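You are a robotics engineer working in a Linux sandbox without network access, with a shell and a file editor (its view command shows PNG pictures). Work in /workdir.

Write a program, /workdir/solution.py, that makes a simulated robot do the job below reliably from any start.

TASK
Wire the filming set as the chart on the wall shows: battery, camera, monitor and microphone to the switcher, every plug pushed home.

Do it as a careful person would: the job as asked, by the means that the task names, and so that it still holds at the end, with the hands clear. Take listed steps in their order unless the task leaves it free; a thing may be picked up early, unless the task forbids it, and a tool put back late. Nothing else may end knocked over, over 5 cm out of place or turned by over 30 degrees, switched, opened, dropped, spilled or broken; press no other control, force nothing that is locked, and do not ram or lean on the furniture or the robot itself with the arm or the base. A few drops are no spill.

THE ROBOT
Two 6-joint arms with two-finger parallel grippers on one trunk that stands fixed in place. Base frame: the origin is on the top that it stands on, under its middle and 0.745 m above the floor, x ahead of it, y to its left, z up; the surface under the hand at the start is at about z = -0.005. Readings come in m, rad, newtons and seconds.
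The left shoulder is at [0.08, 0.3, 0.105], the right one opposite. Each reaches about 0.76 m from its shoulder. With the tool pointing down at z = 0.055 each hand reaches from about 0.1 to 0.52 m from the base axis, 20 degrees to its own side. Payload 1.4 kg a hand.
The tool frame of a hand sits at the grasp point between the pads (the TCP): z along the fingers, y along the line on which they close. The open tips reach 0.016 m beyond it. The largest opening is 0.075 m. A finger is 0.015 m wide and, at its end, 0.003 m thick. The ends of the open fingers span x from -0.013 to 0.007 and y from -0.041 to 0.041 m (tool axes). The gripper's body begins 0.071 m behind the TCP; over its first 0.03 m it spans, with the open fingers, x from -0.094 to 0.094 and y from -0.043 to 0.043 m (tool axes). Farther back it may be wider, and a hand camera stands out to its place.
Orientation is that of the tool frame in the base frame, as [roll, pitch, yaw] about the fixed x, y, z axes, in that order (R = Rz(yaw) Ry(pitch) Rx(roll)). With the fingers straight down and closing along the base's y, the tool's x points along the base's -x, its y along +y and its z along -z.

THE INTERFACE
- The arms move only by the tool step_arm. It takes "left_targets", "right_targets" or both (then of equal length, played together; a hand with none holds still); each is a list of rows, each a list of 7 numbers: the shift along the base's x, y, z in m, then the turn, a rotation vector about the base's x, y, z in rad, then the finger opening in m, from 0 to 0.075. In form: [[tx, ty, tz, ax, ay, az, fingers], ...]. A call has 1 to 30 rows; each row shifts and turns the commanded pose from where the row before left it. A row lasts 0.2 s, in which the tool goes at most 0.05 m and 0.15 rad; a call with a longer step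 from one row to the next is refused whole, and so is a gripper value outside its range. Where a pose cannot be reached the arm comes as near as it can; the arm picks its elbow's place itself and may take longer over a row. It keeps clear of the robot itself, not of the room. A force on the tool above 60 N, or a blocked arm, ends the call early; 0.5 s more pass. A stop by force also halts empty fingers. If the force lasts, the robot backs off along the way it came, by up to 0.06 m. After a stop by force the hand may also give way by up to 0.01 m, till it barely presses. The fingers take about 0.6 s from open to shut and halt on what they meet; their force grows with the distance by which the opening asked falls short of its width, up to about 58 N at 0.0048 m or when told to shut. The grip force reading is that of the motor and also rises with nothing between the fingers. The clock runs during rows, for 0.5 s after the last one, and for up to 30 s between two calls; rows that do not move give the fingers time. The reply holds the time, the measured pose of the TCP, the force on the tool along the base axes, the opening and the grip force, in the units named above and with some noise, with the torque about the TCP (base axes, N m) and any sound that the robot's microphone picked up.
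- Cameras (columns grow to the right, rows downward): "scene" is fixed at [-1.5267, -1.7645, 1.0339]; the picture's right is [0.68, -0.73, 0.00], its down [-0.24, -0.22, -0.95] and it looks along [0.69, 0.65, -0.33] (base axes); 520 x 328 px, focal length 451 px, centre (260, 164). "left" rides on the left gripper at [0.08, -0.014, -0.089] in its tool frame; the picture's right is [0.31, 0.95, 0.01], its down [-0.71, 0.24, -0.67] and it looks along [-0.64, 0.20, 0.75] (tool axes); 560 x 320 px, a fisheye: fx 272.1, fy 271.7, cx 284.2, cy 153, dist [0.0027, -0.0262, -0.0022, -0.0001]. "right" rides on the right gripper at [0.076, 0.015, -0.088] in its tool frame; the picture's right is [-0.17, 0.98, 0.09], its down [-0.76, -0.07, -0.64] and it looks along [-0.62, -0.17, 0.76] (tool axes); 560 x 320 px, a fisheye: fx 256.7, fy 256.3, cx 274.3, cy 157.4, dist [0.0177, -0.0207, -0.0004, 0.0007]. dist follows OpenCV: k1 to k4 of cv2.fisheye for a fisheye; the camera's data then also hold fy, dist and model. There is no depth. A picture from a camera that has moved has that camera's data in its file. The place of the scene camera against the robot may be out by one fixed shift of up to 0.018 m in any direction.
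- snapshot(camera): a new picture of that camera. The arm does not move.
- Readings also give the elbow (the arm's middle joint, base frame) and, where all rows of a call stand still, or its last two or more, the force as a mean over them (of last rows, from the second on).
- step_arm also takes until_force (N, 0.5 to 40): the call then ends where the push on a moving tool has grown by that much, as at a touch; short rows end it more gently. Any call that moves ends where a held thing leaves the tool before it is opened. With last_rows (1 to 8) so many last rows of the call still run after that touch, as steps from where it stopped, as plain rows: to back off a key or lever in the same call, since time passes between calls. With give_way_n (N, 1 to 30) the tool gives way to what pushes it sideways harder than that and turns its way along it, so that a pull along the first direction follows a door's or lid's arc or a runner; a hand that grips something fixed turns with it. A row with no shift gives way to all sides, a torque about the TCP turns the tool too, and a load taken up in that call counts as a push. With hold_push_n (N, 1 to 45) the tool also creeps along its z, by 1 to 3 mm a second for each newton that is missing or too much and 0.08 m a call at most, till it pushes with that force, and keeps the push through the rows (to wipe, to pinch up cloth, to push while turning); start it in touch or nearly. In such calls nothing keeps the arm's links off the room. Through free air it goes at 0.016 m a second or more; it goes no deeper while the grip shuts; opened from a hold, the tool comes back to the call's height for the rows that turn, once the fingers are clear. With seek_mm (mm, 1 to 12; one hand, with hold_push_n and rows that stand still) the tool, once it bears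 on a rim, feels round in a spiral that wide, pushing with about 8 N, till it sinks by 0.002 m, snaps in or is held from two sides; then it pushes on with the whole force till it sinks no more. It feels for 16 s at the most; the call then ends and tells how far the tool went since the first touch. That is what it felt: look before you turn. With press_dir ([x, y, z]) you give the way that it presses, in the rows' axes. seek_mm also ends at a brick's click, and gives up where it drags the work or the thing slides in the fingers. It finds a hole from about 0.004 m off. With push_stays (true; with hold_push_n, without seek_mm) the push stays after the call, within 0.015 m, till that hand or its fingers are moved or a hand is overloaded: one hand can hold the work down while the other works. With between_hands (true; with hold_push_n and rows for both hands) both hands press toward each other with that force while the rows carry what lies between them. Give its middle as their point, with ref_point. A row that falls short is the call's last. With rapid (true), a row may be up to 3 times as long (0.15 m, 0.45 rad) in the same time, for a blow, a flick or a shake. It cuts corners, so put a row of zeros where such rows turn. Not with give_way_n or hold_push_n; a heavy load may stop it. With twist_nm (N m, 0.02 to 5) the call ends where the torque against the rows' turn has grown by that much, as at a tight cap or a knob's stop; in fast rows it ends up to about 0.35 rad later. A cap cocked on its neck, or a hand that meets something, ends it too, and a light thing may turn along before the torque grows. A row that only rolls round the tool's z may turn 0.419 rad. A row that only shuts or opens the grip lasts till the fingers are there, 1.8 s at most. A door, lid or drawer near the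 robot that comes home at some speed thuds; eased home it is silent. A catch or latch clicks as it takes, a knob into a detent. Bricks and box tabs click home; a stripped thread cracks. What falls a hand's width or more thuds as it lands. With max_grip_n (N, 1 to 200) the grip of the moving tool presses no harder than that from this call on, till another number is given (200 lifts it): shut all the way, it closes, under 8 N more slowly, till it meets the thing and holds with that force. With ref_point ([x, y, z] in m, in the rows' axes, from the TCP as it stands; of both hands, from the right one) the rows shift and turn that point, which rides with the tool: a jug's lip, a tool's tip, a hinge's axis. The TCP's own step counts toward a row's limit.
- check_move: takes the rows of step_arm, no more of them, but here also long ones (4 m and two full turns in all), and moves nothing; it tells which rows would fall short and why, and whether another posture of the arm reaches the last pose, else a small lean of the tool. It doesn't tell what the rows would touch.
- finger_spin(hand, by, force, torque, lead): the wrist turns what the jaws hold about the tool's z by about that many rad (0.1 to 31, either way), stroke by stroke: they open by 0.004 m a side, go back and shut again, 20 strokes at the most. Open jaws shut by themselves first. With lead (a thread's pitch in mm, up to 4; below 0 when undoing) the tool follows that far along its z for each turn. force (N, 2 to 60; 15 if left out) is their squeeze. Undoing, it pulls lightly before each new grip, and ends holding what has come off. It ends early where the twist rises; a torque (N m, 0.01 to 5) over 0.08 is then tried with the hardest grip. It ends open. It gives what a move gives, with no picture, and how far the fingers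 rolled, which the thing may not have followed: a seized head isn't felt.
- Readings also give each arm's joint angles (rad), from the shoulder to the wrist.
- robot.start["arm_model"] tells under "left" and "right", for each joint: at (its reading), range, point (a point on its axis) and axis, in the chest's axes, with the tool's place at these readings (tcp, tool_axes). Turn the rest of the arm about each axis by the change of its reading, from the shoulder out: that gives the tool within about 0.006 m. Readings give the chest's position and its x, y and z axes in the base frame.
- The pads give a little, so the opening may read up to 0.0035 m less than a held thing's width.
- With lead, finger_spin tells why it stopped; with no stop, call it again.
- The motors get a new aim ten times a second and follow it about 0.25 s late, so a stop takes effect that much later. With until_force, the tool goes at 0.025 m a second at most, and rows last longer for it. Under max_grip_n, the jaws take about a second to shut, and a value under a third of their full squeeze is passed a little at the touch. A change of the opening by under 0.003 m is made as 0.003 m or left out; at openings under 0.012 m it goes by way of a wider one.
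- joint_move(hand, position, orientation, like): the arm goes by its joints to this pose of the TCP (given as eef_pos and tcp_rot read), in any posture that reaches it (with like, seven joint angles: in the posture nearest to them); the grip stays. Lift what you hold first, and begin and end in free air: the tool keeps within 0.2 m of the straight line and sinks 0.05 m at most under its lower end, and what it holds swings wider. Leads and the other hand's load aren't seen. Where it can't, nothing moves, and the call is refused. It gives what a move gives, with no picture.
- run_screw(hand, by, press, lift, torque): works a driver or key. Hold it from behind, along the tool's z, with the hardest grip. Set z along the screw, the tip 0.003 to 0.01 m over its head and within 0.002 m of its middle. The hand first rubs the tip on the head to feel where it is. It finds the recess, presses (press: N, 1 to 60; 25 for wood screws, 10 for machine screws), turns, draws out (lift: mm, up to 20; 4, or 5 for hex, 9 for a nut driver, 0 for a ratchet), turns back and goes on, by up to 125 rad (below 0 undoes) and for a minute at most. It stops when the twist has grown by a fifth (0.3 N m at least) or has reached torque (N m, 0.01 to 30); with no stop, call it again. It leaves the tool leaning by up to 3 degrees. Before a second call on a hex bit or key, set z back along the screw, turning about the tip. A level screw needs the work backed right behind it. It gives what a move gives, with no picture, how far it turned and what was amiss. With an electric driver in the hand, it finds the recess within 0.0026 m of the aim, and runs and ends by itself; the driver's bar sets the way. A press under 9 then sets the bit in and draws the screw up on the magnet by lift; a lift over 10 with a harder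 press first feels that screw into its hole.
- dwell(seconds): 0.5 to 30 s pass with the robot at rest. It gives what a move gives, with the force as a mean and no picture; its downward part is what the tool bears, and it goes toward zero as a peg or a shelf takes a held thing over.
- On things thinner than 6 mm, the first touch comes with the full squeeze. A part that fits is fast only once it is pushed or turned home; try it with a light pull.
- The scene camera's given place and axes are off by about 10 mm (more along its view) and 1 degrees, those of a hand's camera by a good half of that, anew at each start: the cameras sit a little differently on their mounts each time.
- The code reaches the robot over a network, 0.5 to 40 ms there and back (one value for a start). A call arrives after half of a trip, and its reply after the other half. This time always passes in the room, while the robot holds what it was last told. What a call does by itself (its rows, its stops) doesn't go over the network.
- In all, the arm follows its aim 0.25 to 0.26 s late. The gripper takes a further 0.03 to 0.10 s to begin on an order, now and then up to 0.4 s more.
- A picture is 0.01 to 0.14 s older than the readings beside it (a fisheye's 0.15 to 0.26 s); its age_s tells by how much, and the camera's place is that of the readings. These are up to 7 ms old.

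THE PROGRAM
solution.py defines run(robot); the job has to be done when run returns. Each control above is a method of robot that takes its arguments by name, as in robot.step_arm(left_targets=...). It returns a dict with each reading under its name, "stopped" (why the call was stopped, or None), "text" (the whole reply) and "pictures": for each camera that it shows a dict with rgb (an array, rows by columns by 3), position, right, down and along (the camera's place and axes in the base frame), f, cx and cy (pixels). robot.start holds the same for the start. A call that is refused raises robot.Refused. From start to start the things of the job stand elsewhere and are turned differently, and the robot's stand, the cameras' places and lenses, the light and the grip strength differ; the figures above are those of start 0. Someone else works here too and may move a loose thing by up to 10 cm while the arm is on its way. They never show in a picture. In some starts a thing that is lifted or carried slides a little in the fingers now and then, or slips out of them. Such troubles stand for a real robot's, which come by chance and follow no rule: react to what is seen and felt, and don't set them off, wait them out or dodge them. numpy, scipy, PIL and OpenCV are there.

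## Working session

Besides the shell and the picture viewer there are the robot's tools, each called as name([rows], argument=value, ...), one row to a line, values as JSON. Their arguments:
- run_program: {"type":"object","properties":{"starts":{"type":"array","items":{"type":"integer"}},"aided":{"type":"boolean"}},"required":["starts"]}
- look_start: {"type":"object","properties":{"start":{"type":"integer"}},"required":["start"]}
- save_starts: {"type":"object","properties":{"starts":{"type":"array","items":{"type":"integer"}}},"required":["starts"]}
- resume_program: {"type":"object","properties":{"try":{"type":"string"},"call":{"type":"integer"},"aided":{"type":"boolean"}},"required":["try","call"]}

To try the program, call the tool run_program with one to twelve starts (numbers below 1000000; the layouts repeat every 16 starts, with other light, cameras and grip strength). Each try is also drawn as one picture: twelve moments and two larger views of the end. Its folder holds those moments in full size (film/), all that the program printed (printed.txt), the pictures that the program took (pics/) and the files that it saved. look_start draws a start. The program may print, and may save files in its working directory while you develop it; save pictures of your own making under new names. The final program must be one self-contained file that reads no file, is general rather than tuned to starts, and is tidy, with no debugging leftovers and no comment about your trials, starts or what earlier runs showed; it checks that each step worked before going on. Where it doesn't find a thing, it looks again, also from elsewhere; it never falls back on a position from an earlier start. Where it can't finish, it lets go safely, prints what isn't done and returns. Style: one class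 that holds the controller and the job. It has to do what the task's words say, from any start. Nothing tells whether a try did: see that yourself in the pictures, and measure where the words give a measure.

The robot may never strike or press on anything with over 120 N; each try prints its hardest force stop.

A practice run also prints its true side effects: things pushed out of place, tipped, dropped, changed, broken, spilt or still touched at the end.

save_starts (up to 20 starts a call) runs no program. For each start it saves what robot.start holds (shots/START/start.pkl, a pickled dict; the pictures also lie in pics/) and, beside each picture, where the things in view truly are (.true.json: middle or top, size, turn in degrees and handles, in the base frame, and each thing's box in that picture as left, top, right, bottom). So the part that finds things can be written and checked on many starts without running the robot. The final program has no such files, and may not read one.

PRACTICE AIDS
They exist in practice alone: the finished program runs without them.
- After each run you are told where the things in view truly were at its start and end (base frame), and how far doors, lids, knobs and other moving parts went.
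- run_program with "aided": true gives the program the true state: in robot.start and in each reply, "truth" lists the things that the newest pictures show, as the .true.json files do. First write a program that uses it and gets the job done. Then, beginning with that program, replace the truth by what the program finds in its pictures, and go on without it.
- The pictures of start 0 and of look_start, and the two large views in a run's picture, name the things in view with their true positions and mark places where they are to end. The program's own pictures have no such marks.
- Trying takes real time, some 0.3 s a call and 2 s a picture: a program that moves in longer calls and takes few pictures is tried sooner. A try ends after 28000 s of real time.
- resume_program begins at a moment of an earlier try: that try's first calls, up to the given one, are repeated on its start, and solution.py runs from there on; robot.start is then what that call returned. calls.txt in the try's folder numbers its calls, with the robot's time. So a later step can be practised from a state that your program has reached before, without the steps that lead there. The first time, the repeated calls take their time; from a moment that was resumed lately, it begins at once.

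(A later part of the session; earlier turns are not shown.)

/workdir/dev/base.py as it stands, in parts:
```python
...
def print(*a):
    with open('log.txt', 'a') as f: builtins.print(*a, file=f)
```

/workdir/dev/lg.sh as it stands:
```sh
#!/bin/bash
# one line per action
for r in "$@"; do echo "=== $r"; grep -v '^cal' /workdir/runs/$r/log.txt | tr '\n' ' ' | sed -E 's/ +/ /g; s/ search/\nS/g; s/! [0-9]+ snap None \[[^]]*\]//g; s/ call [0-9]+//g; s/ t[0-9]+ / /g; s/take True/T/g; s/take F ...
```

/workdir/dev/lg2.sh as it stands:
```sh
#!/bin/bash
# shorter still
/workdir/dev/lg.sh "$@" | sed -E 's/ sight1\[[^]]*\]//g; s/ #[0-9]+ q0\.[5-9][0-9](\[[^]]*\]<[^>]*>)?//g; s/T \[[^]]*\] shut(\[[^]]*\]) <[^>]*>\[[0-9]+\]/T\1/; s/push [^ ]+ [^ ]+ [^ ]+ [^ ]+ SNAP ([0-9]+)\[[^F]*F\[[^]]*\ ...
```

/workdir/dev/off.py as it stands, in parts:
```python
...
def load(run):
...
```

```bash
cd /workdir && cat src/g_gear.py src/h_job.py src/z_main.py
```

```text
    # ---------------------------------------------------------------- setting the gear straight

    def run_out(self, place):
        """How far a piece of gear at this place can slide back before it meets the batten."""
        rear = place[:3] + DEPTH * self.scale * ahead(place[3])
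        return max(0, (self.batten[:3] - rear) @ ahead(self.batten[3])) / max(0.1, np.cos(place[3] - self.batten[3]))

    def backed(self, name):
        """Whether the batten would take a push on the face of this piece of gear squarely."""
        place = self.gear[name]
        rear = place[:3] + (DEPTH * self.scale + self.run_out(place)) * ahead(place[3])
        aside = (rear - self.batten[:3]) @ ahead(self.batten[3] + np.pi / 2)
        return abs(aside) < BATTEN_HALF - 0.02 and abs(place[3] - self.batten[3]) < 0.16 and self.run_out(place) < 0.055

    def passages(self, name):
        """Clear ways, as rows of places, that take a piece of gear to a square stand at the batten; the best first."""
        place, row, half = self.gear[name], heading(self.batten[3]), DEPTH * self.scale / 2
        body = (np.vstack([self.lattice(np.array(box), 5) for box in self.blocks([name])]) - place[:3]) @ heading(place[3])
        batten = [*(self.batten[:3] + 0.03 * row[:, 0])[:2], self.table, 0.02, BATTEN_HALF, 0.03, self.batten[3]]
        boxes, found = np.vstack([self.obstacles(but=name), batten]), []
        middle = place[:3] + half * ahead(place[3])
        back, aside, _ = (middle - self.batten[:3]) @ row
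        share = np.linspace(0, 1, 15)[:, None]
        yaws = place[3] + (self.batten[3] - place[3]) * (1 - np.cos(np.pi * share[:, 0])) / 2
        for goal, *detour in grid(aside + np.arange(-0.15, 0.151, 0.01), [0, -0.025, -0.05, -0.08], [0, -0.03, 0.03], [0]):
            if abs(goal) < BATTEN_HALF - 0.035:
                way = share * [-half - 0.012 - back, goal - aside, 0] + np.sin(np.pi * share) * detour
                places = np.c_[middle + way @ row.T - half * ahead(yaws), yaws]
                gaps = self.distances(places[:, None, :3] + body @ heading(-yaws), boxes).min((1, 2))
                if gaps.min() > min(0.008, gaps[0] - 0.003) and gaps[-1] > 0.01:
                    found.append((abs(goal) + 0.5 * length(detour) - 3 * np.minimum(gaps, 0.02)[[-1, 4, 7, 10]].sum(), places))
        return [places for _, places in sorted(found, key=lambda passage: passage[0])]

    def holds_on(self, name, places):
        """The best hold on a piece of gear for a passage: its cost, the hand, and the hand's poses."""
        behind, height, _, twists = HANDLES[name]
        points = places[:, :3] + self.scale * (behind * ahead(places[:, 3]) + (height - SOCKET_HEIGHT) * UP)
        twist, tilt = np.radians(grid(twists, [0, 15, 30, 45, 60])).T
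        frames = attitude(places[:, 3] + twist[:, None], tilt[:, None])
        toes, holds = points - frames @ PAD, []
        for hand in SIDE:
            room = np.minimum(self.room(hand, toes, frames, WIDE, but=name).min(1),
                              self.room(hand, (toes - 0.06 * frames[..., 2] + 0.02 * UP)[:, [0, -1]], frames[:, [0, -1]], WIDE).min(1))
            costs = np.where(room > 0.004, 0.01 / room.clip(0.004, 0.02) + 0.5 * tilt + np.abs(np.sin(twist)), np.inf)
            best = np.argmin(costs)
            holds.append((costs[best], hand, toes[best], frames[best]))
        return min(holds, key=lambda hold: hold[0])

    def litter(self, views, place):
        """How much of the leads lies where a piece of gear would stand, from 0 to 1."""
        floor = grid(np.arange(-0.002, 0.06, 0.004), np.arange(-0.044, 0.045, 0.004), [0.005 - SOCKET_HEIGHT])
        points, seen, covered = place[:3] + self.scale * floor @ heading(-place[3]), 0.5, 0
        for view in views:
            pixels = self.project(view, self.eye(view), points)
            covered, seen = covered + self.sample(sum(self.paint(view).values()), pixels), seen + self.sample(view.bare, pixels)
        return np.sort(covered / seen)[-6:].mean()

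    def stands(self, name, views):
        """The best way to stand a piece of gear square before the batten, as a list of one or none."""
        found = []
        for rank, places in enumerate(self.passages(name)[:40]):
            cost, hand, toes, frames = self.holds_on(name, places)
            if np.isfinite(cost) and self.litter(views, places[-1]) < 0.4:
                found.append(Record(name=name, hand=hand, toes=toes, frames=frames, cost=cost + 0.01 * rank))
        return sorted(found, key=lambda stand: stand.cost)[:1]

    def straighten(self, stand):
        """Lift a piece of gear by its top and set it down at its new stand."""
        hand, toes, frames = stand.hand, stand.toes, stand.frames
        self.park(OTHER[hand])
        self.grip[hand] = WIDE
        if not self.travel(hand, toes[0] - 0.06 * frames[0, :, 2] + 0.02 * UP, frames[0]):
            return
        if self.settle(hand, toes[0], frames[0], 0.002, 3) and abs(self.fingers(hand, 0) - HANDLES[stand.name][2]) < 0.008:
            for weight in range(4, 19, 2):
                if not self.press(hand, toes[0] + 0.006 * UP, frames[0], weight * UP) or self.pose(hand)[0][2] > toes[0, 2] + 0.005:
                    break
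            if self.press(hand, toes + 0.016 * UP, frames, weight * UP):
                self.press(hand, toes[-1] + np.outer([0.008, 0.002, 0, 0], UP), frames[-1], np.outer([1, 1, 0.5, 0], weight * UP))
            (toe, frame), place = self.pose(hand), self.gear[stand.name]
            spin = turn_between(frames[0], frame)[2]
            self.gear[stand.name] = np.r_[(toe + turn(spin * UP) @ (place[:3] - toes[0]))[:2], place[2], place[3] + spin]
        self.press(hand, *self.pose(hand), 0 * UP)
        self.fingers(hand, WIDE)
        toe, frame = self.pose(hand)
        self.shift(hand, toe - 0.06 * frame[:, 2] + 0.02 * UP, frame, step=0.012, still=2)

    def shove(self, name):
        """Push a piece of gear back to the batten with shut fingers, away from the leads and off any that it stands on."""
        place, way, frame = self.gear[name], ahead(self.batten[3]), attitude(self.batten[3], 0.9)
        toes = place[:3] - 0.016 * UP + np.outer(np.arange(-0.025, self.run_out(place) - 0.008, 0.006), way)
        hand = max(SIDE, key=lambda hand: self.room(hand, toes, frame, 0, but=name).min())
        toes = toes[np.minimum.accumulate(self.room(hand, toes, frame, 0, but=name)) > 0.005]
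        self.park(OTHER[hand])
        self.grip[hand] = 0
        if len(toes) and self.travel(hand, toes[0], frame):
            self.press(hand, toes, frame, np.outer(2 * np.arange(len(toes)).clip(0, 5), way))
            self.press(hand, *self.pose(hand), 0 * UP)
            toe = self.pose(hand)[0]
            self.gear[name] = place + np.r_[max(0, (toe - place[:3]) @ way + 0.008) * way, 0]
            self.shift(hand, toe - 0.03 * way + 0.02 * UP, frame)
    # ---------------------------------------------------------------- the job

    def watch(self, view):
        """Bring the places of the gear up to date from a view."""
        for name, place in self.gear.items():
            if reading := self.track(view, name, place):
                self.gear[name] = np.r_[reading[1][:2], self.table + SOCKET_HEIGHT * self.scale, reading[1][3]]

    def look_for(self, names):
        """Look along the row, from more and more places, till these pieces of gear are found. Returns the views."""
        views, row, self.astray = [], self.gear['switcher'], self.astray - set(names)
        for hand in sorted(SIDE, key=lambda hand: SIDE[hand] * sum(GEAR[name].side for name in names), reverse=True):
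            for aside, yaw in SIDE[hand] * np.array(SIDE_LOOKS[::-1 if 'switcher' in names else 1]):
                toe = row[:3] + heading(row[3]) @ [-0.15, aside, 0.11]
                if names and (view := self.look_at(hand, toe, attitude(row[3] + np.radians(yaw), 0.5))):
                    views.append(view)
                    names = set(names) - set(self.discover([view], sorted(names)))
        return views

    def survey(self):
        """Find the gear, and calibrate the arms and their cameras on it. Returns the views; none without the switcher."""
        for hand in SIDE:
            self.grip[hand] = WIDE
            self.shift(hand, self.pose(hand)[0] + [-0.01, 0, 0.06], attitude(0.0, 0.25))
            self.shift(hand, *self.mirrored(hand, *SURVEY[0]), step=0.04)
        views = [self.look_from(hand, pose) for hand in SIDE for pose in SURVEY]
        self.toes = [(views[i * len(SURVEY)], self.find_toes(hand, views)) for i, hand in enumerate(SIDE)]
        self.discover(views, list(GEAR))
        for hand, pose in product(SIDE, LOOKOUTS):
            if 'switcher' not in self.gear:
                views.append(self.look_from(hand, pose))
                self.discover(views[-1:], ['switcher'])
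        if 'switcher' not in self.gear:
            return []
        self.calibrate(views)
        for name in GEAR:
            views += self.look_for({name} - set(self.gear))
        for hand, side in SIDE.items():
            near = sorted(self.gear, key=lambda name: -side * self.gear[name][1])
            for index, yaw, tilt, roll, up in CLOSE_UPS:
                place = self.gear[near[min(index, len(near) - 1)]]
                yaw = place[3] + side * np.radians(yaw)
                frame = attitude(yaw, np.radians(tilt), side * np.radians(roll))
                toes = place[:3] + up * UP - np.array([[0.07], [0.1], [0.13]]) * ahead(yaw)
                toes = toes[self.room(hand, toes, frame, WIDE) > 0.02]
                if len(toes) and (view := self.look_at(hand, toes[0], frame)):
                    views.append(view)
        self.calibrate(views)
        return views

    def find_links(self, views):
        """The pairs of sockets that the chart joins, looking at it from more places while a line can't be read."""
        chart = self.read_chart(views)
        for hand in SIDE:
            if len(set(chart.values())) < len(CHART_NAMES):
                views = views + [self.look_from(hand, pose) for pose in CHART_LOOKS]
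                chart |= self.read_chart(views)
        return [((name, GEAR[name].sockets[0][2]), ('switcher', label)) for name, label in chart.items() if name in self.gear]

    def open_links(self, links):
        """For each lead that isn't wired yet, the links that it may make."""
        found = {}
        for colour, lead in LEADS.items():
            for link in links:
                ends = {self.seated.get(socket) for socket in link}
                if (ends == {colour, None} or ends == {None} and colour not in self.seated.values()
                        and GEAR[link[0][0]].sockets[0][1] == lead.kind):
                    found.setdefault(colour, []).append(link)
        return found

    def moves(self, views, plug, socket):
        """What could be done with a loose plug: grasps that lead to its socket, to a better place, or out into the open."""
        moves, ways = [], grid([0, np.pi], [0.05, 0.55])
        rests, places = self.resting_places(views, plug, socket, plug.rolled), [plug.place] * plug.seen
        for hand in SIDE:
            for tilt in self.tilts(hand, socket, plug.colour)[:1]:
                for grasp in self.grasps(views, plug, hand, grid([0, -0.15, 0.15], [tilt]), places)[:1]:
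                    grasp.kind, grasp.goals, grasp.way = 'plug', [], grasp.way * [0, 1]
                    grasp.cost += 4 * self.coils(grasp, self.socket(*socket), self.gear[socket[0]][3]) + 3 * plug.rolled
                    moves.append(grasp)
            grasps = self.grasps(views, plug, hand, ways, [*places, *plug.cord[1::2]])
            for grasp in {(*grasp.way, np.ceil(grasp.spot[3] / 0.1)): grasp for grasp in grasps[::-1]}.values():
                for kind, (cost, goals) in (('lay', self.destination(grasp, *rests)), ('haul', self.haul(grasp))):
                    moves += [Record(**vars(grasp) | dict(kind=kind, goals=goals, cost=grasp.cost + cost + 1.5))] * len(goals)
        return moves

    def choices(self, views, plugs, link):
        """The moves for a lead's loose plugs, each with its socket and all that it costs."""
        sockets, choices = sorted(link, key=lambda socket: self.socket(*socket)[1]), []
        lefts = [plug.place[1] + 0.15 * np.sin(plug.place[2]) for plug in plugs]
        for plug, left in zip(plugs, lefts):
            # The left end goes to the left socket, so that the stiff cord is never doubled back.
            end = int(left > (np.mean(lefts) if len(plugs) > 1 else np.vstack([plug.place, plug.cord])[-1, 1]))
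            end = 1 - end if sockets[end] in self.seated else end
            socket, plug.side = sockets[end], 2 * end - 1
            cost = 2 * length(self.socket(*socket)[:2] - plug.place[:2]) + 2 * (not self.backed(socket[0]))
            for move in self.moves(views, plug, socket):
                move.socket, move.cost = socket, move.cost + cost + 5 * (socket != link[0] and link[0] not in self.seated)
                choices.append(move)
        handy = any(choice.kind != 'haul' and choice.cost < 10 for choice in choices)
        for choice in choices:
            choice.cost += 6 * (handy and choice.kind == 'haul')
            if not self.anchor(choice.plug.colour):
                # Leads near the gear go first, before others are looped over them.
                before = np.mean([(self.batten[:2] - plug.place[:2]) @ ahead(self.batten[3])[:2] for plug in plugs])
                choice.cost += 50 * (min(before, 0.42) - DEPTH)
        return choices

    def carry_out(self, choice, views):
        """Pick a plug up and take it to its socket or its new place."""
        hand, plug, grasp = choice.hand, choice.plug, self.take(choice)
        if not grasp or not choice.goals and self.plug_in(hand, choice.socket):
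            return
        goals = choice.goals + [(grasp.toe, grasp.frame, ahead(grasp.spot[2]))]
        if LEADS[plug.colour].kind == 'video' and 0.01 < self.reading[hand + '_opening'] < 0.018 * self.scale:
            # A flat plug that is held on edge is drawn out and rolled on to its face, one way and next time the other.
            self.roll, rests = -self.roll, self.resting_places(views, plug, choice.socket, taut=True)
            goals = sum((self.destination(choice, *rests, roll)[1] for roll in (self.roll, -self.roll, 0)), []) + goals
        self.lay_down(hand, goals)

    def check_seats(self):
        """After a plug was heard to pop out, try the seated ones till it is found; the other end of the last lead first."""
        for socket in sorted(self.seated, key=lambda socket: self.seated[socket] != self.held.colour):
            if self.pops > 0:
                self.astray.add(socket[0])
                self.pops -= self.press_home(socket)
        self.pops = 0

    def set_gear(self, views, tried):
        """Put one piece of gear that doesn't stand square at the batten right. Tells whether there was one."""
        for name in GEAR:
            if name not in self.gear or tried[name] >= 3 or name in (socket[0] for socket in self.seated):
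                continue
            if name not in HANDLES and self.run_out(self.gear[name]) > 0.03:
                self.shove(name)
            elif name in HANDLES and not self.backed(name) and (stands := self.stands(name, views)):
                self.straighten(stands[0])
            else:
                continue
            tried[name] += 1
            self.astray.add(name)
            return True
        return False

    def wire(self, links):
        """Do the most promising thing, again and again, till all links are made or nothing helps."""
        tried, fruitless, most, at_a_loss = Counter(), 0, 0, 0
        while (leads := self.open_links(links)) and fruitless < 20:
            begun = {colour: leads[colour] for colour in leads if self.anchor(colour)}
            leads = begun if begun and fruitless < 10 else leads
            self.look_for(self.astray)
            plugs, views = self.search(leads, thorough=at_a_loss or fruitless % 4 == 3)
            if self.set_gear(views, tried):
                continue
            choices = [choice for colour in leads for link in leads[colour] for choice in self.choices(views, plugs[colour], link)]
            for choice in choices:
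                key = most, choice.plug.colour, choice.socket, choice.kind, choice.on_cord, choice.hand
                choice.keys = key[:4], key
            if choices:
                choice = min(choices, key=lambda choice: choice.cost + 1.25 * sum(tried[key] for key in choice.keys))
                tried.update(choice.keys)
                self.carry_out(choice, views)
                if choice.socket in self.stuck:
                    self.press_home(choice.socket)
            self.check_seats()
            at_a_loss = not choices
            fruitless = 0 if len(self.seated) > most else fruitless + 1 + 2 * at_a_loss
            most = max(most, len(self.seated))
        for socket in list(self.stuck):
            self.press_home(socket)

    def run(self):
        links = []
        try:
            if views := self.survey():
                links = self.find_links(views)
                self.wire(links)
        except self.robot.Refused as refusal:
            print('The robot refused a call:', refusal)
        for hand in SIDE:
            if self.held and self.holds(hand):
                self.lay_down(hand, [])
            self.park(hand)
        wired = [link[0][0] for link in links if all(socket in self.seated and socket not in self.stuck for socket in link)]
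        for name in CHART_NAMES:
            if name not in wired:
                print(f'Not done: the {name} is not wired to the switcher.')


def run(robot):
    Wirer(robot).run()
```

```bash
cd /workdir && cat dev/t33.py; echo ------; cat dev/ed.py; echo -----; cat dev/off.py; echo ----; cat dev/wrap.py; echo ----; cat dev/mk.sh; ls runs/030_start25 | head -20
```

```text
from t32 import *
from scipy.optimize import minimize
def seg(C,a,b):
    t=np.clip(np.sum((C-a[:,None])*(b-a)[:,None],-1)/np.sum((b-a)**2,-1)[:,None],0,1); return length(C-a[:,None]-t[...,None]*(b-a)[:,None])
def gaps(x,K):
    toe,F,P,A=K; x=x/1e3; S=x[3:].reshape(-1,4); C=toe[:,None]+(S[:,:3]-TOE)@np.swapaxes(F,1,2); u=(P[:,2]-P[:,1])/.264
    return np.array([seg(C,P[:,1]+x[0]*u,P[:,2])-.045,w.distances(C,B[4:5])[...,0]-x[1],seg(C,P[:,0]*[1,1,0],P[:,0]*[1,1,.6])-x[2]])-S[:,3]
K=w.chain(h,Q); rng=np.random.default_rng(0); best=None
def loss(x,s): return np.sum(np.log1p(np.logaddexp(0,-np.where(ok,1,-1)*gaps(x,K).min((0,2))/s)))
for i in range(7):
    x=np.r_[0,30,40,80,17,-110,23,-5,35,-80,30,-5,-35,-80,30,-66,35,-76,30,-66,-35,-76,30,40,0,-100,25,0,0,-30,15]+rng.normal(0,6,31)
    for s in(.005,.002,.001): res=minimize(loss,x,(s,),method='L-BFGS-B',options=dict(maxiter=90,eps=1e-3)); x=res.x
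    if best is None or res.fun<best.fun: best=res
x=best.x; G=gaps(x,K); g=G.min((0,2)); print(x[:3].round(),x[3:].reshape(-1,4).round().tolist(),'wrong',((g>0)!=ok).sum()); print('bad but free',np.round(np.sort(g[~ok])[-8:]*1e3),'ok but hit',np.round(np.sort(g[ok])[:8]*1e3))
print(Counter(tuple(map(int,np.unravel_index(G[:,i].argmin(),G[:,i].shape))) for i in np.flatnonzero(~ok)).most_common(9))
u,_=at('030_start25',151); so=('microphone','SOUND'); g0=u.gear[so[0]].copy(); print(g0,u.run_out(g0))
for back in (0,u.run_out(g0)):
  for tilt in (43,37,32,27,22):
    u.gear[so[0]]=g0+np.r_[back*ahead(g0[3]),0]; u.held=Record(colour='yellow',tilt=d(tilt),seat=np.zeros(6)); PP=[u.plug_pose(so,o) for o in([u.pin()-STANDOFF,0,.04],[-.01,0,.003],[-.004,0,0],[u.pin(),0,0])]; q=np.array([u.posture(h,*p) for p in PP]); G=gaps(x,w.chain(h,q-u.offsets(h,q)))
    print('%.3f'%back,tilt,np.round(G.min((0,2))*1e3),G.min(2).argmin(0),np.round([u.room(h,*p,.013)*1e3 for p in PP]))
------
import glob,re
FILES=lambda: sorted(glob.glob('/workdir/src/*.py'))
def sub(*pairs,f=None):
    """replace unique strings in whichever src file holds them; warns and goes on"""
    for a,b in zip(pairs[::2],pairs[1::2]):
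        hits=[(g,open(g).read()) for g in ([f] if f else FILES())]; n=sum(s.count(a) for _,s in hits)
        if n!=1: print('!! SUB',n,repr(a[:70])); continue
        for g,s in hits:
            if a in s: open(g,'w').write(s.replace(a,b))
def wrap(*pairs): sub(*pairs,f='/workdir/dev/wrap.py')
def method(name,text):
    """replace a whole method (with its decorator) in whichever src file holds it"""
    for f in FILES():
        s=open(f).read(); m=re.search(r'(    @\w+\n)?    def '+name+r'\(.*?(?=\n    (def |@|# ---)|\Z)',s,re.S)
        if m:
            open(f,'w').write(s[:m.start()]+text.strip('\n')+'\n'*bool(text)+s[m.end()+(not text):]); return
    print('!! METHOD',name)
-----
import sys,glob,pickle,time
exec(''.join(open(f).read() for f in sorted(glob.glob('/workdir/src/[a-y]_*.py'))))
np.set_printoptions(precision=2,suppress=True,linewidth=200); d=np.radians
def load(run):
    L=[pickle.load(open(f,'rb')) for f in sorted(glob.glob(f'/workdir/runs/{run}/s[0-9]*.pkl'))]; n=int(run.split('start')[1])
    import os
    class Rb:
        start=pickle.load(open(f'/workdir/runs/{run}/start.pkl' if os.path.exists(f'/workdir/runs/{run}/start.pkl') else f'/workdir/shots/{n}/start.pkl','rb'))
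        def snapshot(s,camera): return {'pictures':{camera:s.pic}}
    w=Wirer(Rb()); V=[]; w.true={}
    for r in L:
        w.robot.pic=r['pic']; w.reading=r['o']; v=w.look(r['hand']); v.rec=r; v.tag=r['tag']; V.append(v)
        for t in r['truth'] or []:
            if t['name'] in GEAR and t['name'] not in w.true:
                a=d(t['yaw']+90); k=max(t['size'])/{'switcher':.254,'battery':.148,'camera':.146,'monitor':.194,'microphone':.21}[t['name']]; w.tk=k if t['name']=='switcher' else getattr(w,'tk',k); w.tz=t['foot_top_z'][0]
                c=np.array(t['centre'])-ahead(a)*t['size'][1]/2; w.true[t['name']]=np.r_[c[:2],w.tz+.041*k,a]
    return w,V

def at(run,i):
    """the Wirer and the view as they were at picture i of a run"""
    r=pickle.load(open(f'/workdir/runs/{run}/s{i:03d}.pkl','rb'))
    class Rb:
        start=pickle.load(open(f'/workdir/runs/{run}/start.pkl','rb'))
        def snapshot(s,camera): return {'pictures':{camera:r['pic']}}
    w=Wirer(Rb()); w.__dict__.update(r['state']); w.reading=r['o']; v=w.look(r['hand']); v.rec=r; return w,v
def moves(run,a,b):
    w,_=at(run,len(glob.glob(f'/workdir/runs/{run}/s[0-9]*.pkl'))-1); M=pickle.load(open(f'/workdir/runs/{run}/moves.pkl','rb'))
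    for k,o in M:
        if a<=o['t']<=b:
            h='left' if 'left_targets' in k else 'right'; w.reading=o; p,R=w.pose(h); q=w.joints(h)
            print('%.0f'%o['t'],h[0],len(k[h+'_targets']),np.round(p*1e3,1),np.round(np.degrees(q)),'cl %.0f'%(1e3*w.clearance(h,q,o[h+'_opening'])),np.round(o[h+'_wrist_force']),'op %.1f'%(o[h+'_opening']*1e3),str(o['stopped'] or '')[:60])
def survey_views(run,n=24,last=24):
    w,_=at(run,last); V=[at(run,i)[1] for i in range(n)]; return w,V
----


import pickle, builtins, time, traceback, copy
np.set_printoptions(precision=1, suppress=True, linewidth=220)
def log(*a):
    with open('log.txt', 'a') as f: builtins.print(*a, file=f)
d = np.radians
def mm(v): return '[' + ' '.join('%.1f' % (x * 1e3) for x in np.ravel(v)) + ']'
def cm(v): return '[' + ' '.join('%.0f' % (x * 1e3) for x in np.ravel(v)) + ']'
def dg(v): return '<' + ' '.join('%.0f' % ((np.degrees(x) + 180) % 360 - 180) for x in np.ravel(v)) + '>'
class Proxy:
    def __init__(s, r):
        s.r = r; s.start = {k: v for k, v in r.start.items() if k != 'truth'}; s.Refused = r.Refused; s.truth = []; s.calls = 0; s.moves = []; s.last = {}
        st = dict(s.start); st['pictures'] = {h: {k: v for k, v in p.items() if k != 'rgb'} for h, p in st['pictures'].items()}; pickle.dump(st, open('start.pkl', 'wb'))
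    def snapshot(s, **k):
        o = s.r.snapshot(**k); s.calls += 1; s.truth = o.get('truth') or []; s.pic = dict(o['pictures'][k['camera']]); s.pic['rgb'] = np.array(s.pic['rgb'])
        for t in s.truth:
            if t['name'] in GEAR:
                p = np.r_[np.array(t['centre'])[:2] * 1e3, (t['yaw'] + 270) % 360 - 180]; q = s.last.setdefault(t['name'], p)
                if np.abs(p - q).max() > 8: log('      ~', t['name'], cm(q / 1e3), cm(p / 1e3)); s.last[t['name']] = p
        return o
    def step_arm(s, **k):
        o = s.r.step_arm(**k); s.calls += 1; s.truth = o.get('truth') or s.truth
        s.moves.append((k, {a: v for a, v in o.items() if a not in ('pictures', 'truth', 'text')}))
        if o.get('heard') or (o['stopped'] and 'until_force' not in k): log('    !', s.calls, o.get('heard'), str(o['stopped'])[:90], [f.name for f in traceback.extract_stack() if f.name not in ('drive', 'follow', 'step_arm')][-4:])
        return o
class Dev(Wirer):
    n = 0; target = None
    def look(self, h):
        v = super().look(h); v.n = self.n; tag = traceback.extract_stack()[-2].name
        pickle.dump(dict(tag=tag, hand=h, pic=self.robot.pic, truth=self.robot.truth, call=self.robot.calls, o={k: x for k, x in self.reading.items() if k not in ('pictures', 'truth')},
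                         state={k: getattr(self, k) for k in ('error', 'gear', 'table', 'scale', 'seated', 'held', 'grip', 'target', 'batten', 'stuck')}), open(f's{self.n:03d}.pkl', 'wb')); self.n += 1
        return v
    def tgear(self, name):
        for t in self.robot.truth:
            if t['name'] == name:
                a = d(t['yaw'] + 90); k = max(t['size']) / {'switcher': .254, 'battery': .148, 'camera': .146, 'monitor': .194, 'microphone': .21}[name]
                return np.r_[(np.array(t['centre']) - ahead(a) * t['size'][1] / 2)[:2], t['foot_top_z'][0] + 0.0407 * k, a], k
    def tplug(self, col, near):
        T = [t for t in self.robot.truth if t['name'] == col + ' plug']
        if T:
            t = min(T, key=lambda t: length(np.array(t['centre'])[:2] - near[:2])); return np.array(t['centre']), d(t['yaw'] + 90), d(t['tilt'] - 90), t['size'][2]
    def rel(self, h):
        g, p = self.tgear(self.target[0]), self.tplug(self.held.colour, self.pose(h)[0])
        if not (g and p): return ''
        u = next(s[0] for s in GEAR[self.target[0]].sockets if s[2] == self.target[1]); S = g[0][:3] + ahead(g[0][3] - np.pi / 2) * u * g[1] / 1e3
        return mm((p[0] + heading(p[1], p[2])[:, 0] * p[3] / 2 - S) @ heading(g[0][3])) + dg([p[1] - g[0][3], p[2]])
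    def travel(self, h, toe, frame, *a, **k):
        p = self.pose(h)[0]; r = super().travel(h, toe, frame, *a, **k)
        if not r: log('    NO TRAVEL #%d' % self.n, h, cm(p), cm(toe), dg(self.posture(h, np.asarray(toe, float), frame)), 'at', cm(self.pose(h)[0]), traceback.extract_stack()[-2].name)
        return r
    def calibrate(self, V):
        r = super().calibrate(V); log('cal k %.3f table %.1f' % (self.scale, self.table * 1e3), ' '.join(n[:3] + cm(g[:2]) + dg(g[3]) for n, g in self.gear.items()))
    def search(self, *a, **k):
        P = super().search(*a, **k); log(' search #%d' % self.n, ' '.join('%s%s%s%.2f' % (p.colour[0], cm(p.place[:2]), dg(p.place[2]) + 'R' * int(p.rolled), p.score) for p in sum(P[0].values(), []))); return P
    def straighten(self, s):
        b = self.batten; self.td = ''; self.tr = []; self.p0 = np.zeros(3), np.eye(3); g = self.gear[s.name]; super().straighten(s); log('DO STAND', s.name, *[cm(((p - b)[:3] @ heading(b[3]))[:2]) + dg(p[3] - b[3]) for p in (g, self.gear[s.name])], self.td)
    def shove(self, n):
        self.tr = []; self.p0 = np.zeros(3), np.eye(3); a = self.run_out(self.gear[n]); super().shove(n); log('DO SHOVE', n, cm([a, self.run_out(self.gear[n])]))
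    def press_home(self, s):
        self.target = s; self.td = self.gs = ''; r = super().press_home(s); self.target = None; log('  PRESS_HOME #%d' % self.n, s, r, self.td); return r
    def carry_out(self, c, V):
        log('DO call %d #%d t%.0f' % (self.robot.calls, self.n, self.reading['t']), c.hand, c.plug.colour, cm(c.spot[:2]), dg(c.spot[2]), 'way', dg(c.way), 'cord%.0f' % (c.spot[3] * 100) * c.on_cord + '?' * (not c.plug.seen), c.socket if not c.goals else c.kind + ' ' + cm(c.goals[0][0][:2]) + dg(np.arctan2(*c.goals[0][2][1::-1])), 'cost %.1f' % c.cost)
        super().carry_out(c, V); log('  ==> STUCK' if c.socket in self.stuck else '  ==> SEATED' if c.socket in self.seated else '  ==> -')
    def touch_down(self, h, toe, frame):
        r = super().touch_down(h, toe, frame); self.td = mm(self.pose(h)[0] - toe); return r
    def fingers(self, h, o):
        r = super().fingers(h, o)
        if o == 0: self.td += ' shut' + mm(r)
        return r
    def take(self, g):
        self.td = ''; r = super().take(g); log('  take', bool(r), self.td, r and dg(r.way) + cm(r.opening) + ' CL%.2f' % r.clutter * int(r.clutter > .25)); return r
    def gauge(self, V):
        q = super().gauge(V); self.gs += ' #%d q%.2f' % (V[-1].n, q) + (mm(self.held.seat[:3]) + dg(self.held.seat[3:5])) * (len(V) > 1); return q
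    def sight(self, v, s, depth):
        g = self.gear[s[0]].copy(); r = super().sight(v, s, depth); self.gs += ' sight%d' % r + mm((self.gear[s[0]] - g)[:3] @ heading(g[3]))
        if depth > .01: log('    after', self.gs, mm((self.tip(v.hand) - self.socket(*s)) @ heading(g[3])), 'true', self.rel(v.hand)); self.gs = ''
        return r
    def plug_in(self, h, s):
        self.target = s; self.gs = ''; r = super().plug_in(h, s); self.target = None
        if self.gs: log('  ', self.gs)
        return r
    def push(self, h, so, toe, frame, *a):
        way = ahead(self.gear[so[0]][3]); self.tr = []; self.p0 = toe, np.array([way, np.cross(UP, way), UP]); s = mm(self.p0[1] @ (self.pose(h)[0] - toe)) + ' true' + (self.rel(h) if self.target else '')
        r = super().push(h, so, toe, frame, *a); log('  ', self.gs, 'push', s.split('true')[1], 'SNAP' * r, self.tr[-2] if len(self.tr) > 1 else ''); self.gs = ''
        with open('push.txt', 'a') as f: builtins.print(self.target, self.robot.calls, s, *self.tr, sep='\n  ', file=f)
        return r
    def press(self, h, toe, frame, F):
        r = super().press(h, toe, frame, F); self.tr.append('%.0f' % length(np.atleast_2d(F)[0, :2]) + mm(self.p0[1] @ (self.pose(h)[0] - self.p0[0])) + (self.rel(h) if self.target else '') + 'F' + cm(self.p0[1] @ self.reading[h + '_wrist_force'] / 1e3)); return r
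def run(robot):
    w = Dev(Proxy(robot)); t = time.time()
    try: w.run()
    except Exception: log(traceback.format_exc()); print('EXCEPTION')
    pickle.dump(w.robot.moves, open('moves.pkl', 'wb')); log('END seated', len(w.seated), 'calls', w.robot.calls, 'pics', w.n, 't %.0f real %.0f' % (w.reading['t'], time.time() - t))
----
#!/bin/bash
cd /workdir; if [ "$1" = final ]; then cat src/*.py > solution.py; else cat src/[a-y]_*.py dev/wrap.py $1 > solution.py; fi; python -m py_compile solution.py && wc -l solution.py; rm -rf __pycache__
python dev/names.py
calls.txt
film
film.png
log.txt
moves.pkl
pics
printed.txt
push.txt
s000.pkl
s001.pkl
s002.pkl
s003.pkl
s004.pkl
s005.pkl
s006.pkl
s007.pkl
s008.pkl
s009.pkl
s010.pkl
s011.pkl
```

```bash
cd /workdir && dev/lg2.sh 030_start25 | cut -c1-200 | head -90
```

```text
=== 030_start25

S #24 DO STAND battery [-152 343]<39> [-129 349]<39> shut[11.8] ~ battery [512 287 25] [499 287 24]
S #29 DO STAND battery [-167 340]<38> [-154 339]<0> shut[11.8] ~ battery [499 287 24] [513 241 -13]
S #34 DO STAND microphone [-166 -297]<-53> [-145 -312]<-52> shut[37.4] NO TRAVEL #34 right [286 -398 253] [169 -295 144] <27 -34 118 100 -28 99> at [286 -398 253] look_at NO TRAVEL #34 right [286 -398
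S #37 DO STAND microphone [-177 -294]<-50> [-146 -363]<-0> shut[37.4] NO TRAVEL #37 right [294 -440 226] [168 -296 144] <27 -34 118 100 -28 98> at [294 -440 226] look_at NO TRAVEL #37 right [294 -440 
S #40 right blue [345 100] <52> <0 32> cord10 lay [252 155]<121> c8.4 T[1.5] -
S #51 left white [249 -233] <-91> <0 37> 12 V c11.1 T[12.9] SNAP24 SEATED
S #64 w[254 255]<109>0.42 right white [240 133] <57> <0 32> cord13? haul [236 66]<-90> c8.9 T[2.2] -
S #66 w[244 149]<69>1.00 right white [244 149] <69> <0 32> lay [350 180]<37> c4.1 T[12.9] -
S #68 w[353 188]<27>0.98 left white [353 188] <27> <0 43> battery c0.6 T[12.9] SNAP24 SEATED ~ battery [513 241 -13] [537 236 -15]
S #75 left red [269 334] <72> <0 43> camera c11.5 T[20.4] SNAP18 SEATED ~ camera [481 125 -10] [506 123 -15]
S #79 r[173 -94]<-119>0.98 left red [173 -94] <-119> <0 37> IN 2 c0.7 T[20.7] SNAP24 SEATED
S #86 right blue [285 -172] <-97> <-180 3> lay [200 -360]<-77> c12.7 T[20.0] -
S #89 right blue [198 -356] <-78> <0 37> monitor c7.9 T[20.0] SNAP20 SEATED
S #93 b[264 73]<61>1.02 left blue [231 23] <45> <-180 3> cord6 lay [203 -20]<93> c4.1 T[2.2] -
S #95 b[216 39]<55>0.94 right blue [216 39] <55> <0 37> OUT c0.7 T[20.4] ! 506 stopped in row 9 right hand: the arm was blocked [push, push, press, press] push [-5.9 1.6 1.4]<1 -1> 40[-1.5 -7.1 -2.0][
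S #103 y[150 59]<67>1.00 y[150 -360]<-90>0.88 right yellow [150 59] <67> <0 37> MIC c16.7 T[12.9] SNAP20 SEATED
S #109 y[147 -388]<-76>1.01
S #119 y[146 -386]<-77>1.01 left yellow [145 -209] <-109> <0 32> cord18 haul [248 -201]<0> c4.7 T[1.9] -
S #126 y[140 -393]<-83>1.01 right yellow [167 -177] <-99> <-180 3> cord22 haul [266 -180]<0> c5.2 T[3.0] -
S #130 y[114 -403]<-103>1.01 left yellow [199 -182] <-99> <0 32> cord24 haul [260 -173]<0> c5.6 T[2.6] -
S #137 y[114 -402]<-105>1.01 right yellow [211 -184] <-101> <-180 32> cord24 haul [270 -187]<0> c5.5 T[2.6] -
S #148 y[116 -398]<-115>1.00 right yellow [170 -314] <-135> <-180 3> cord10 lay [189 -269]<-66> c9.5 T[2.2] -
S #150 y[218 -367]<-55>1.01 right yellow [218 -367] <-55> <0 37> microphone c0.6 T[12.9] CL0.26 NO TRAVEL #151 right [216 -362 49] [213 -411 69] <-48 -45 144 49 20 -29> at [229 -414 91] line_up -
S #152 y[216 -372]<-51>1.00 right yellow [216 -372] <-51> <0 37> microphone c0.7 T[12.9] push [1.0 13.6 62.7]<5 3> 4[84.4 3.1 67.2][63.8 10.5 82.9]<8 8>F[-6 1 9] after sight0[0.0 0.0 0.0] [-7.0 0.0 12
S #159 y[211 -378]<-49>1.01 right yellow [211 -378] <-49> <0 37> microphone c1.0 T[12.9] CL0.31 push [0.8 13.9 54.4]<4 1> 6[87.7 5.8 66.2][63.3 13.8 80.3]<10 7>F[-6 1 6] after sight0[0.0 0.0 0.0] [-7.
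S #175 y[207 -378]<-49>1.01 right yellow [207 -378] <-49> <0 37> microphone c1.1 T[13.3] CL0.40 push [3.6 8.1 55.4]<3 1> 4[88.5 6.2 65.3][65.0 13.9 80.3]<9 7>F[-6 0 9] after sight0[0.0 0.0 0.0] [-7.0 
S #180 y[206 -385]<-53>1.01 right yellow [206 -385] <-53> <0 32> lay [230 -360]<-66> c5.9 T[12.9] -
S #182 y[229 -368]<-43>0.99 right yellow [229 -368] <-43> <0 32> lay [230 -340]<-67> c4.3 T[12.9] -
S #184 y[230 -347]<-40>1.00 right yellow [200 -320] <-52> <0 3> cord4 lay [214 -303]<-67> c5.7 T[2.6] -
S #195 y[228 -363]<-44>1.01 right yellow [228 -363] <-44> <0 37> microphone c1.0 T[12.9] sight0[0.0 0.0 0.0] NO TRAVEL #197 right [256 -398 68] [222 -357 21] <-3 -48 155 44 -24 36> at [243 -380 39] la
S #199 y[208 -351]<-43>1.00 right yellow [182 -322] <-55> <0 3> cord4 lay [214 -303]<-66> c5.7 T[2.6] -
S #201 y[225 -362]<-44>1.00 right yellow [225 -362] <-44> <0 32> lay [230 -340]<-66> c4.3 T[12.9] -
S #203 y[229 -348]<-43>1.00 right yellow [229 -348] <-43> <0 37> microphone c0.7 T[12.9] push [-5.3 11.4 54.1]<4 2> 12[81.6 -2.0 54.0][55.0 -1.3 60.1]<1 2>F[-14 -0 9] after [25.7 8.6 101.3] true [23.9
S #233 y[226 -356]<-13>0.96 right yellow [175 -331] <-61> <0 3> cord6 haul [171 -384]<-90> c9.4 T[2.6] - END seated 7 calls 1241 pics 234 t 2091 real 3381 
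```

```bash
cd /workdir && grep -n "cal k\|STAND\|~" runs/030_start25/log.txt | cut -c1-220 | head -20; ls runs/030_start25/film; cat dev/t32.py; python - <<'E'
import pickle
L=pickle.load(open('/workdir/dev/layouts.pkl','rb'))
print(type(L), (list(L)[:3] if isinstance(L,dict) else len(L)))
E
```

```text
1:cal k 1.051 table -8.9 mic[274 -360]<-66> mon[328 -284]<-15> cam[415 136]<-10> bat[450 258]<24> swi[384 -73]<-15>
2:cal k 1.053 table -9.4 mic[273 -359]<-67> mon[328 -284]<-15> cam[415 137]<-10> bat[450 258]<24> swi[384 -72]<-15>
5:DO STAND battery [-152 343]<39> [-129 349]<39>  shut[11.8]
6:      ~ battery [512 287 25] [499 287 24]
8:DO STAND battery [-167 340]<38> [-154 339]<0>  shut[11.8]
9:      ~ battery [499 287 24] [513 241 -13]
12:DO STAND microphone [-166 -297]<-53> [-145 -312]<-52>  shut[37.4]
18:DO STAND microphone [-177 -294]<-50> [-146 -363]<-0>  shut[37.4]
23:      ~ microphone [299 -421 -67] [336 -441 -12]
48:      ~ battery [513 241 -13] [537 236 -15]
55:      ~ camera [481 125 -10] [506 123 -15]
179:      ~ microphone [336 -441 -12] [345 -442 -14]
187:      ~ microphone [345 -442 -14] [357 -435 -15]
00_0s.png
01_65s.png
02_133s.png
03_191s.png
04_317s.png
05_498s.png
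06_764s.png
07_994s.png
08_1227s.png
09_1437s.png
10_1774s.png
11_2091s.png
import sys; sys.path.insert(0,'/workdir/dev')
from off import *
w,_=at('030_start25',24); w.error={k:NO_ERROR for k in SIDE}; h='right'
o=pickle.load(open('/workdir/runs/031_start25/check.pkl','rb'))
o=[x for x in o if 'every row' in x[4]['text'] or 'no clear' in x[4]['text'] and 'meet' in x[4]['text']]
Q=np.array([x[0] for x in o]); ok=np.array(['every row' in x[4]['text'] for x in o]); C,r=w.balls(h,Q,.013); B=w.obstacles()[:6]
D=w.distances(C,B)-r[:,None]; g=D.min((1,2)); ij=np.array([np.unravel_index(x.argmin(),x.shape) for x in D])
if __name__=='__main__':
  grp=np.digitize(ij[:,0],[22,28,30,32,33])
  for a in range(6):
    for b in range(6):
        m=(grp==a)&(ij[:,1]==b)
        if m.sum()>2: print(['finger','rail','front','bracket','camera','arm'][a],b,'ok',(m&ok).sum(),np.round(np.sort(g[m&ok])[:3]*1e3),'bad',(m&~ok).sum(),np.round(np.sort(g[m&~ok])[-6:]*1e3))
  im=np.full((700,1400,3),255,np.uint8)
  for c,k,x in zip(C,ok,o):
    col=(0,160,0) if k else (0,0,255); p=c[32]; P=lambda p:(int(700-(p[1]+.15)*2000),int(620-p[0]*2000))
    cv2.circle(im,P(p),4,col,-1); cv2.line(im,P(p),P(p+.12*(x[1]-p)),col,1)
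  for b in B: cv2.rectangle(im,P(b[:2]-b[3:5]),P(b[:2]+b[3:5]),(0,0,0),1)
  cv2.imwrite('/workdir/view/a.png',im)
<class 'dict'> [0, 1, 2]
```

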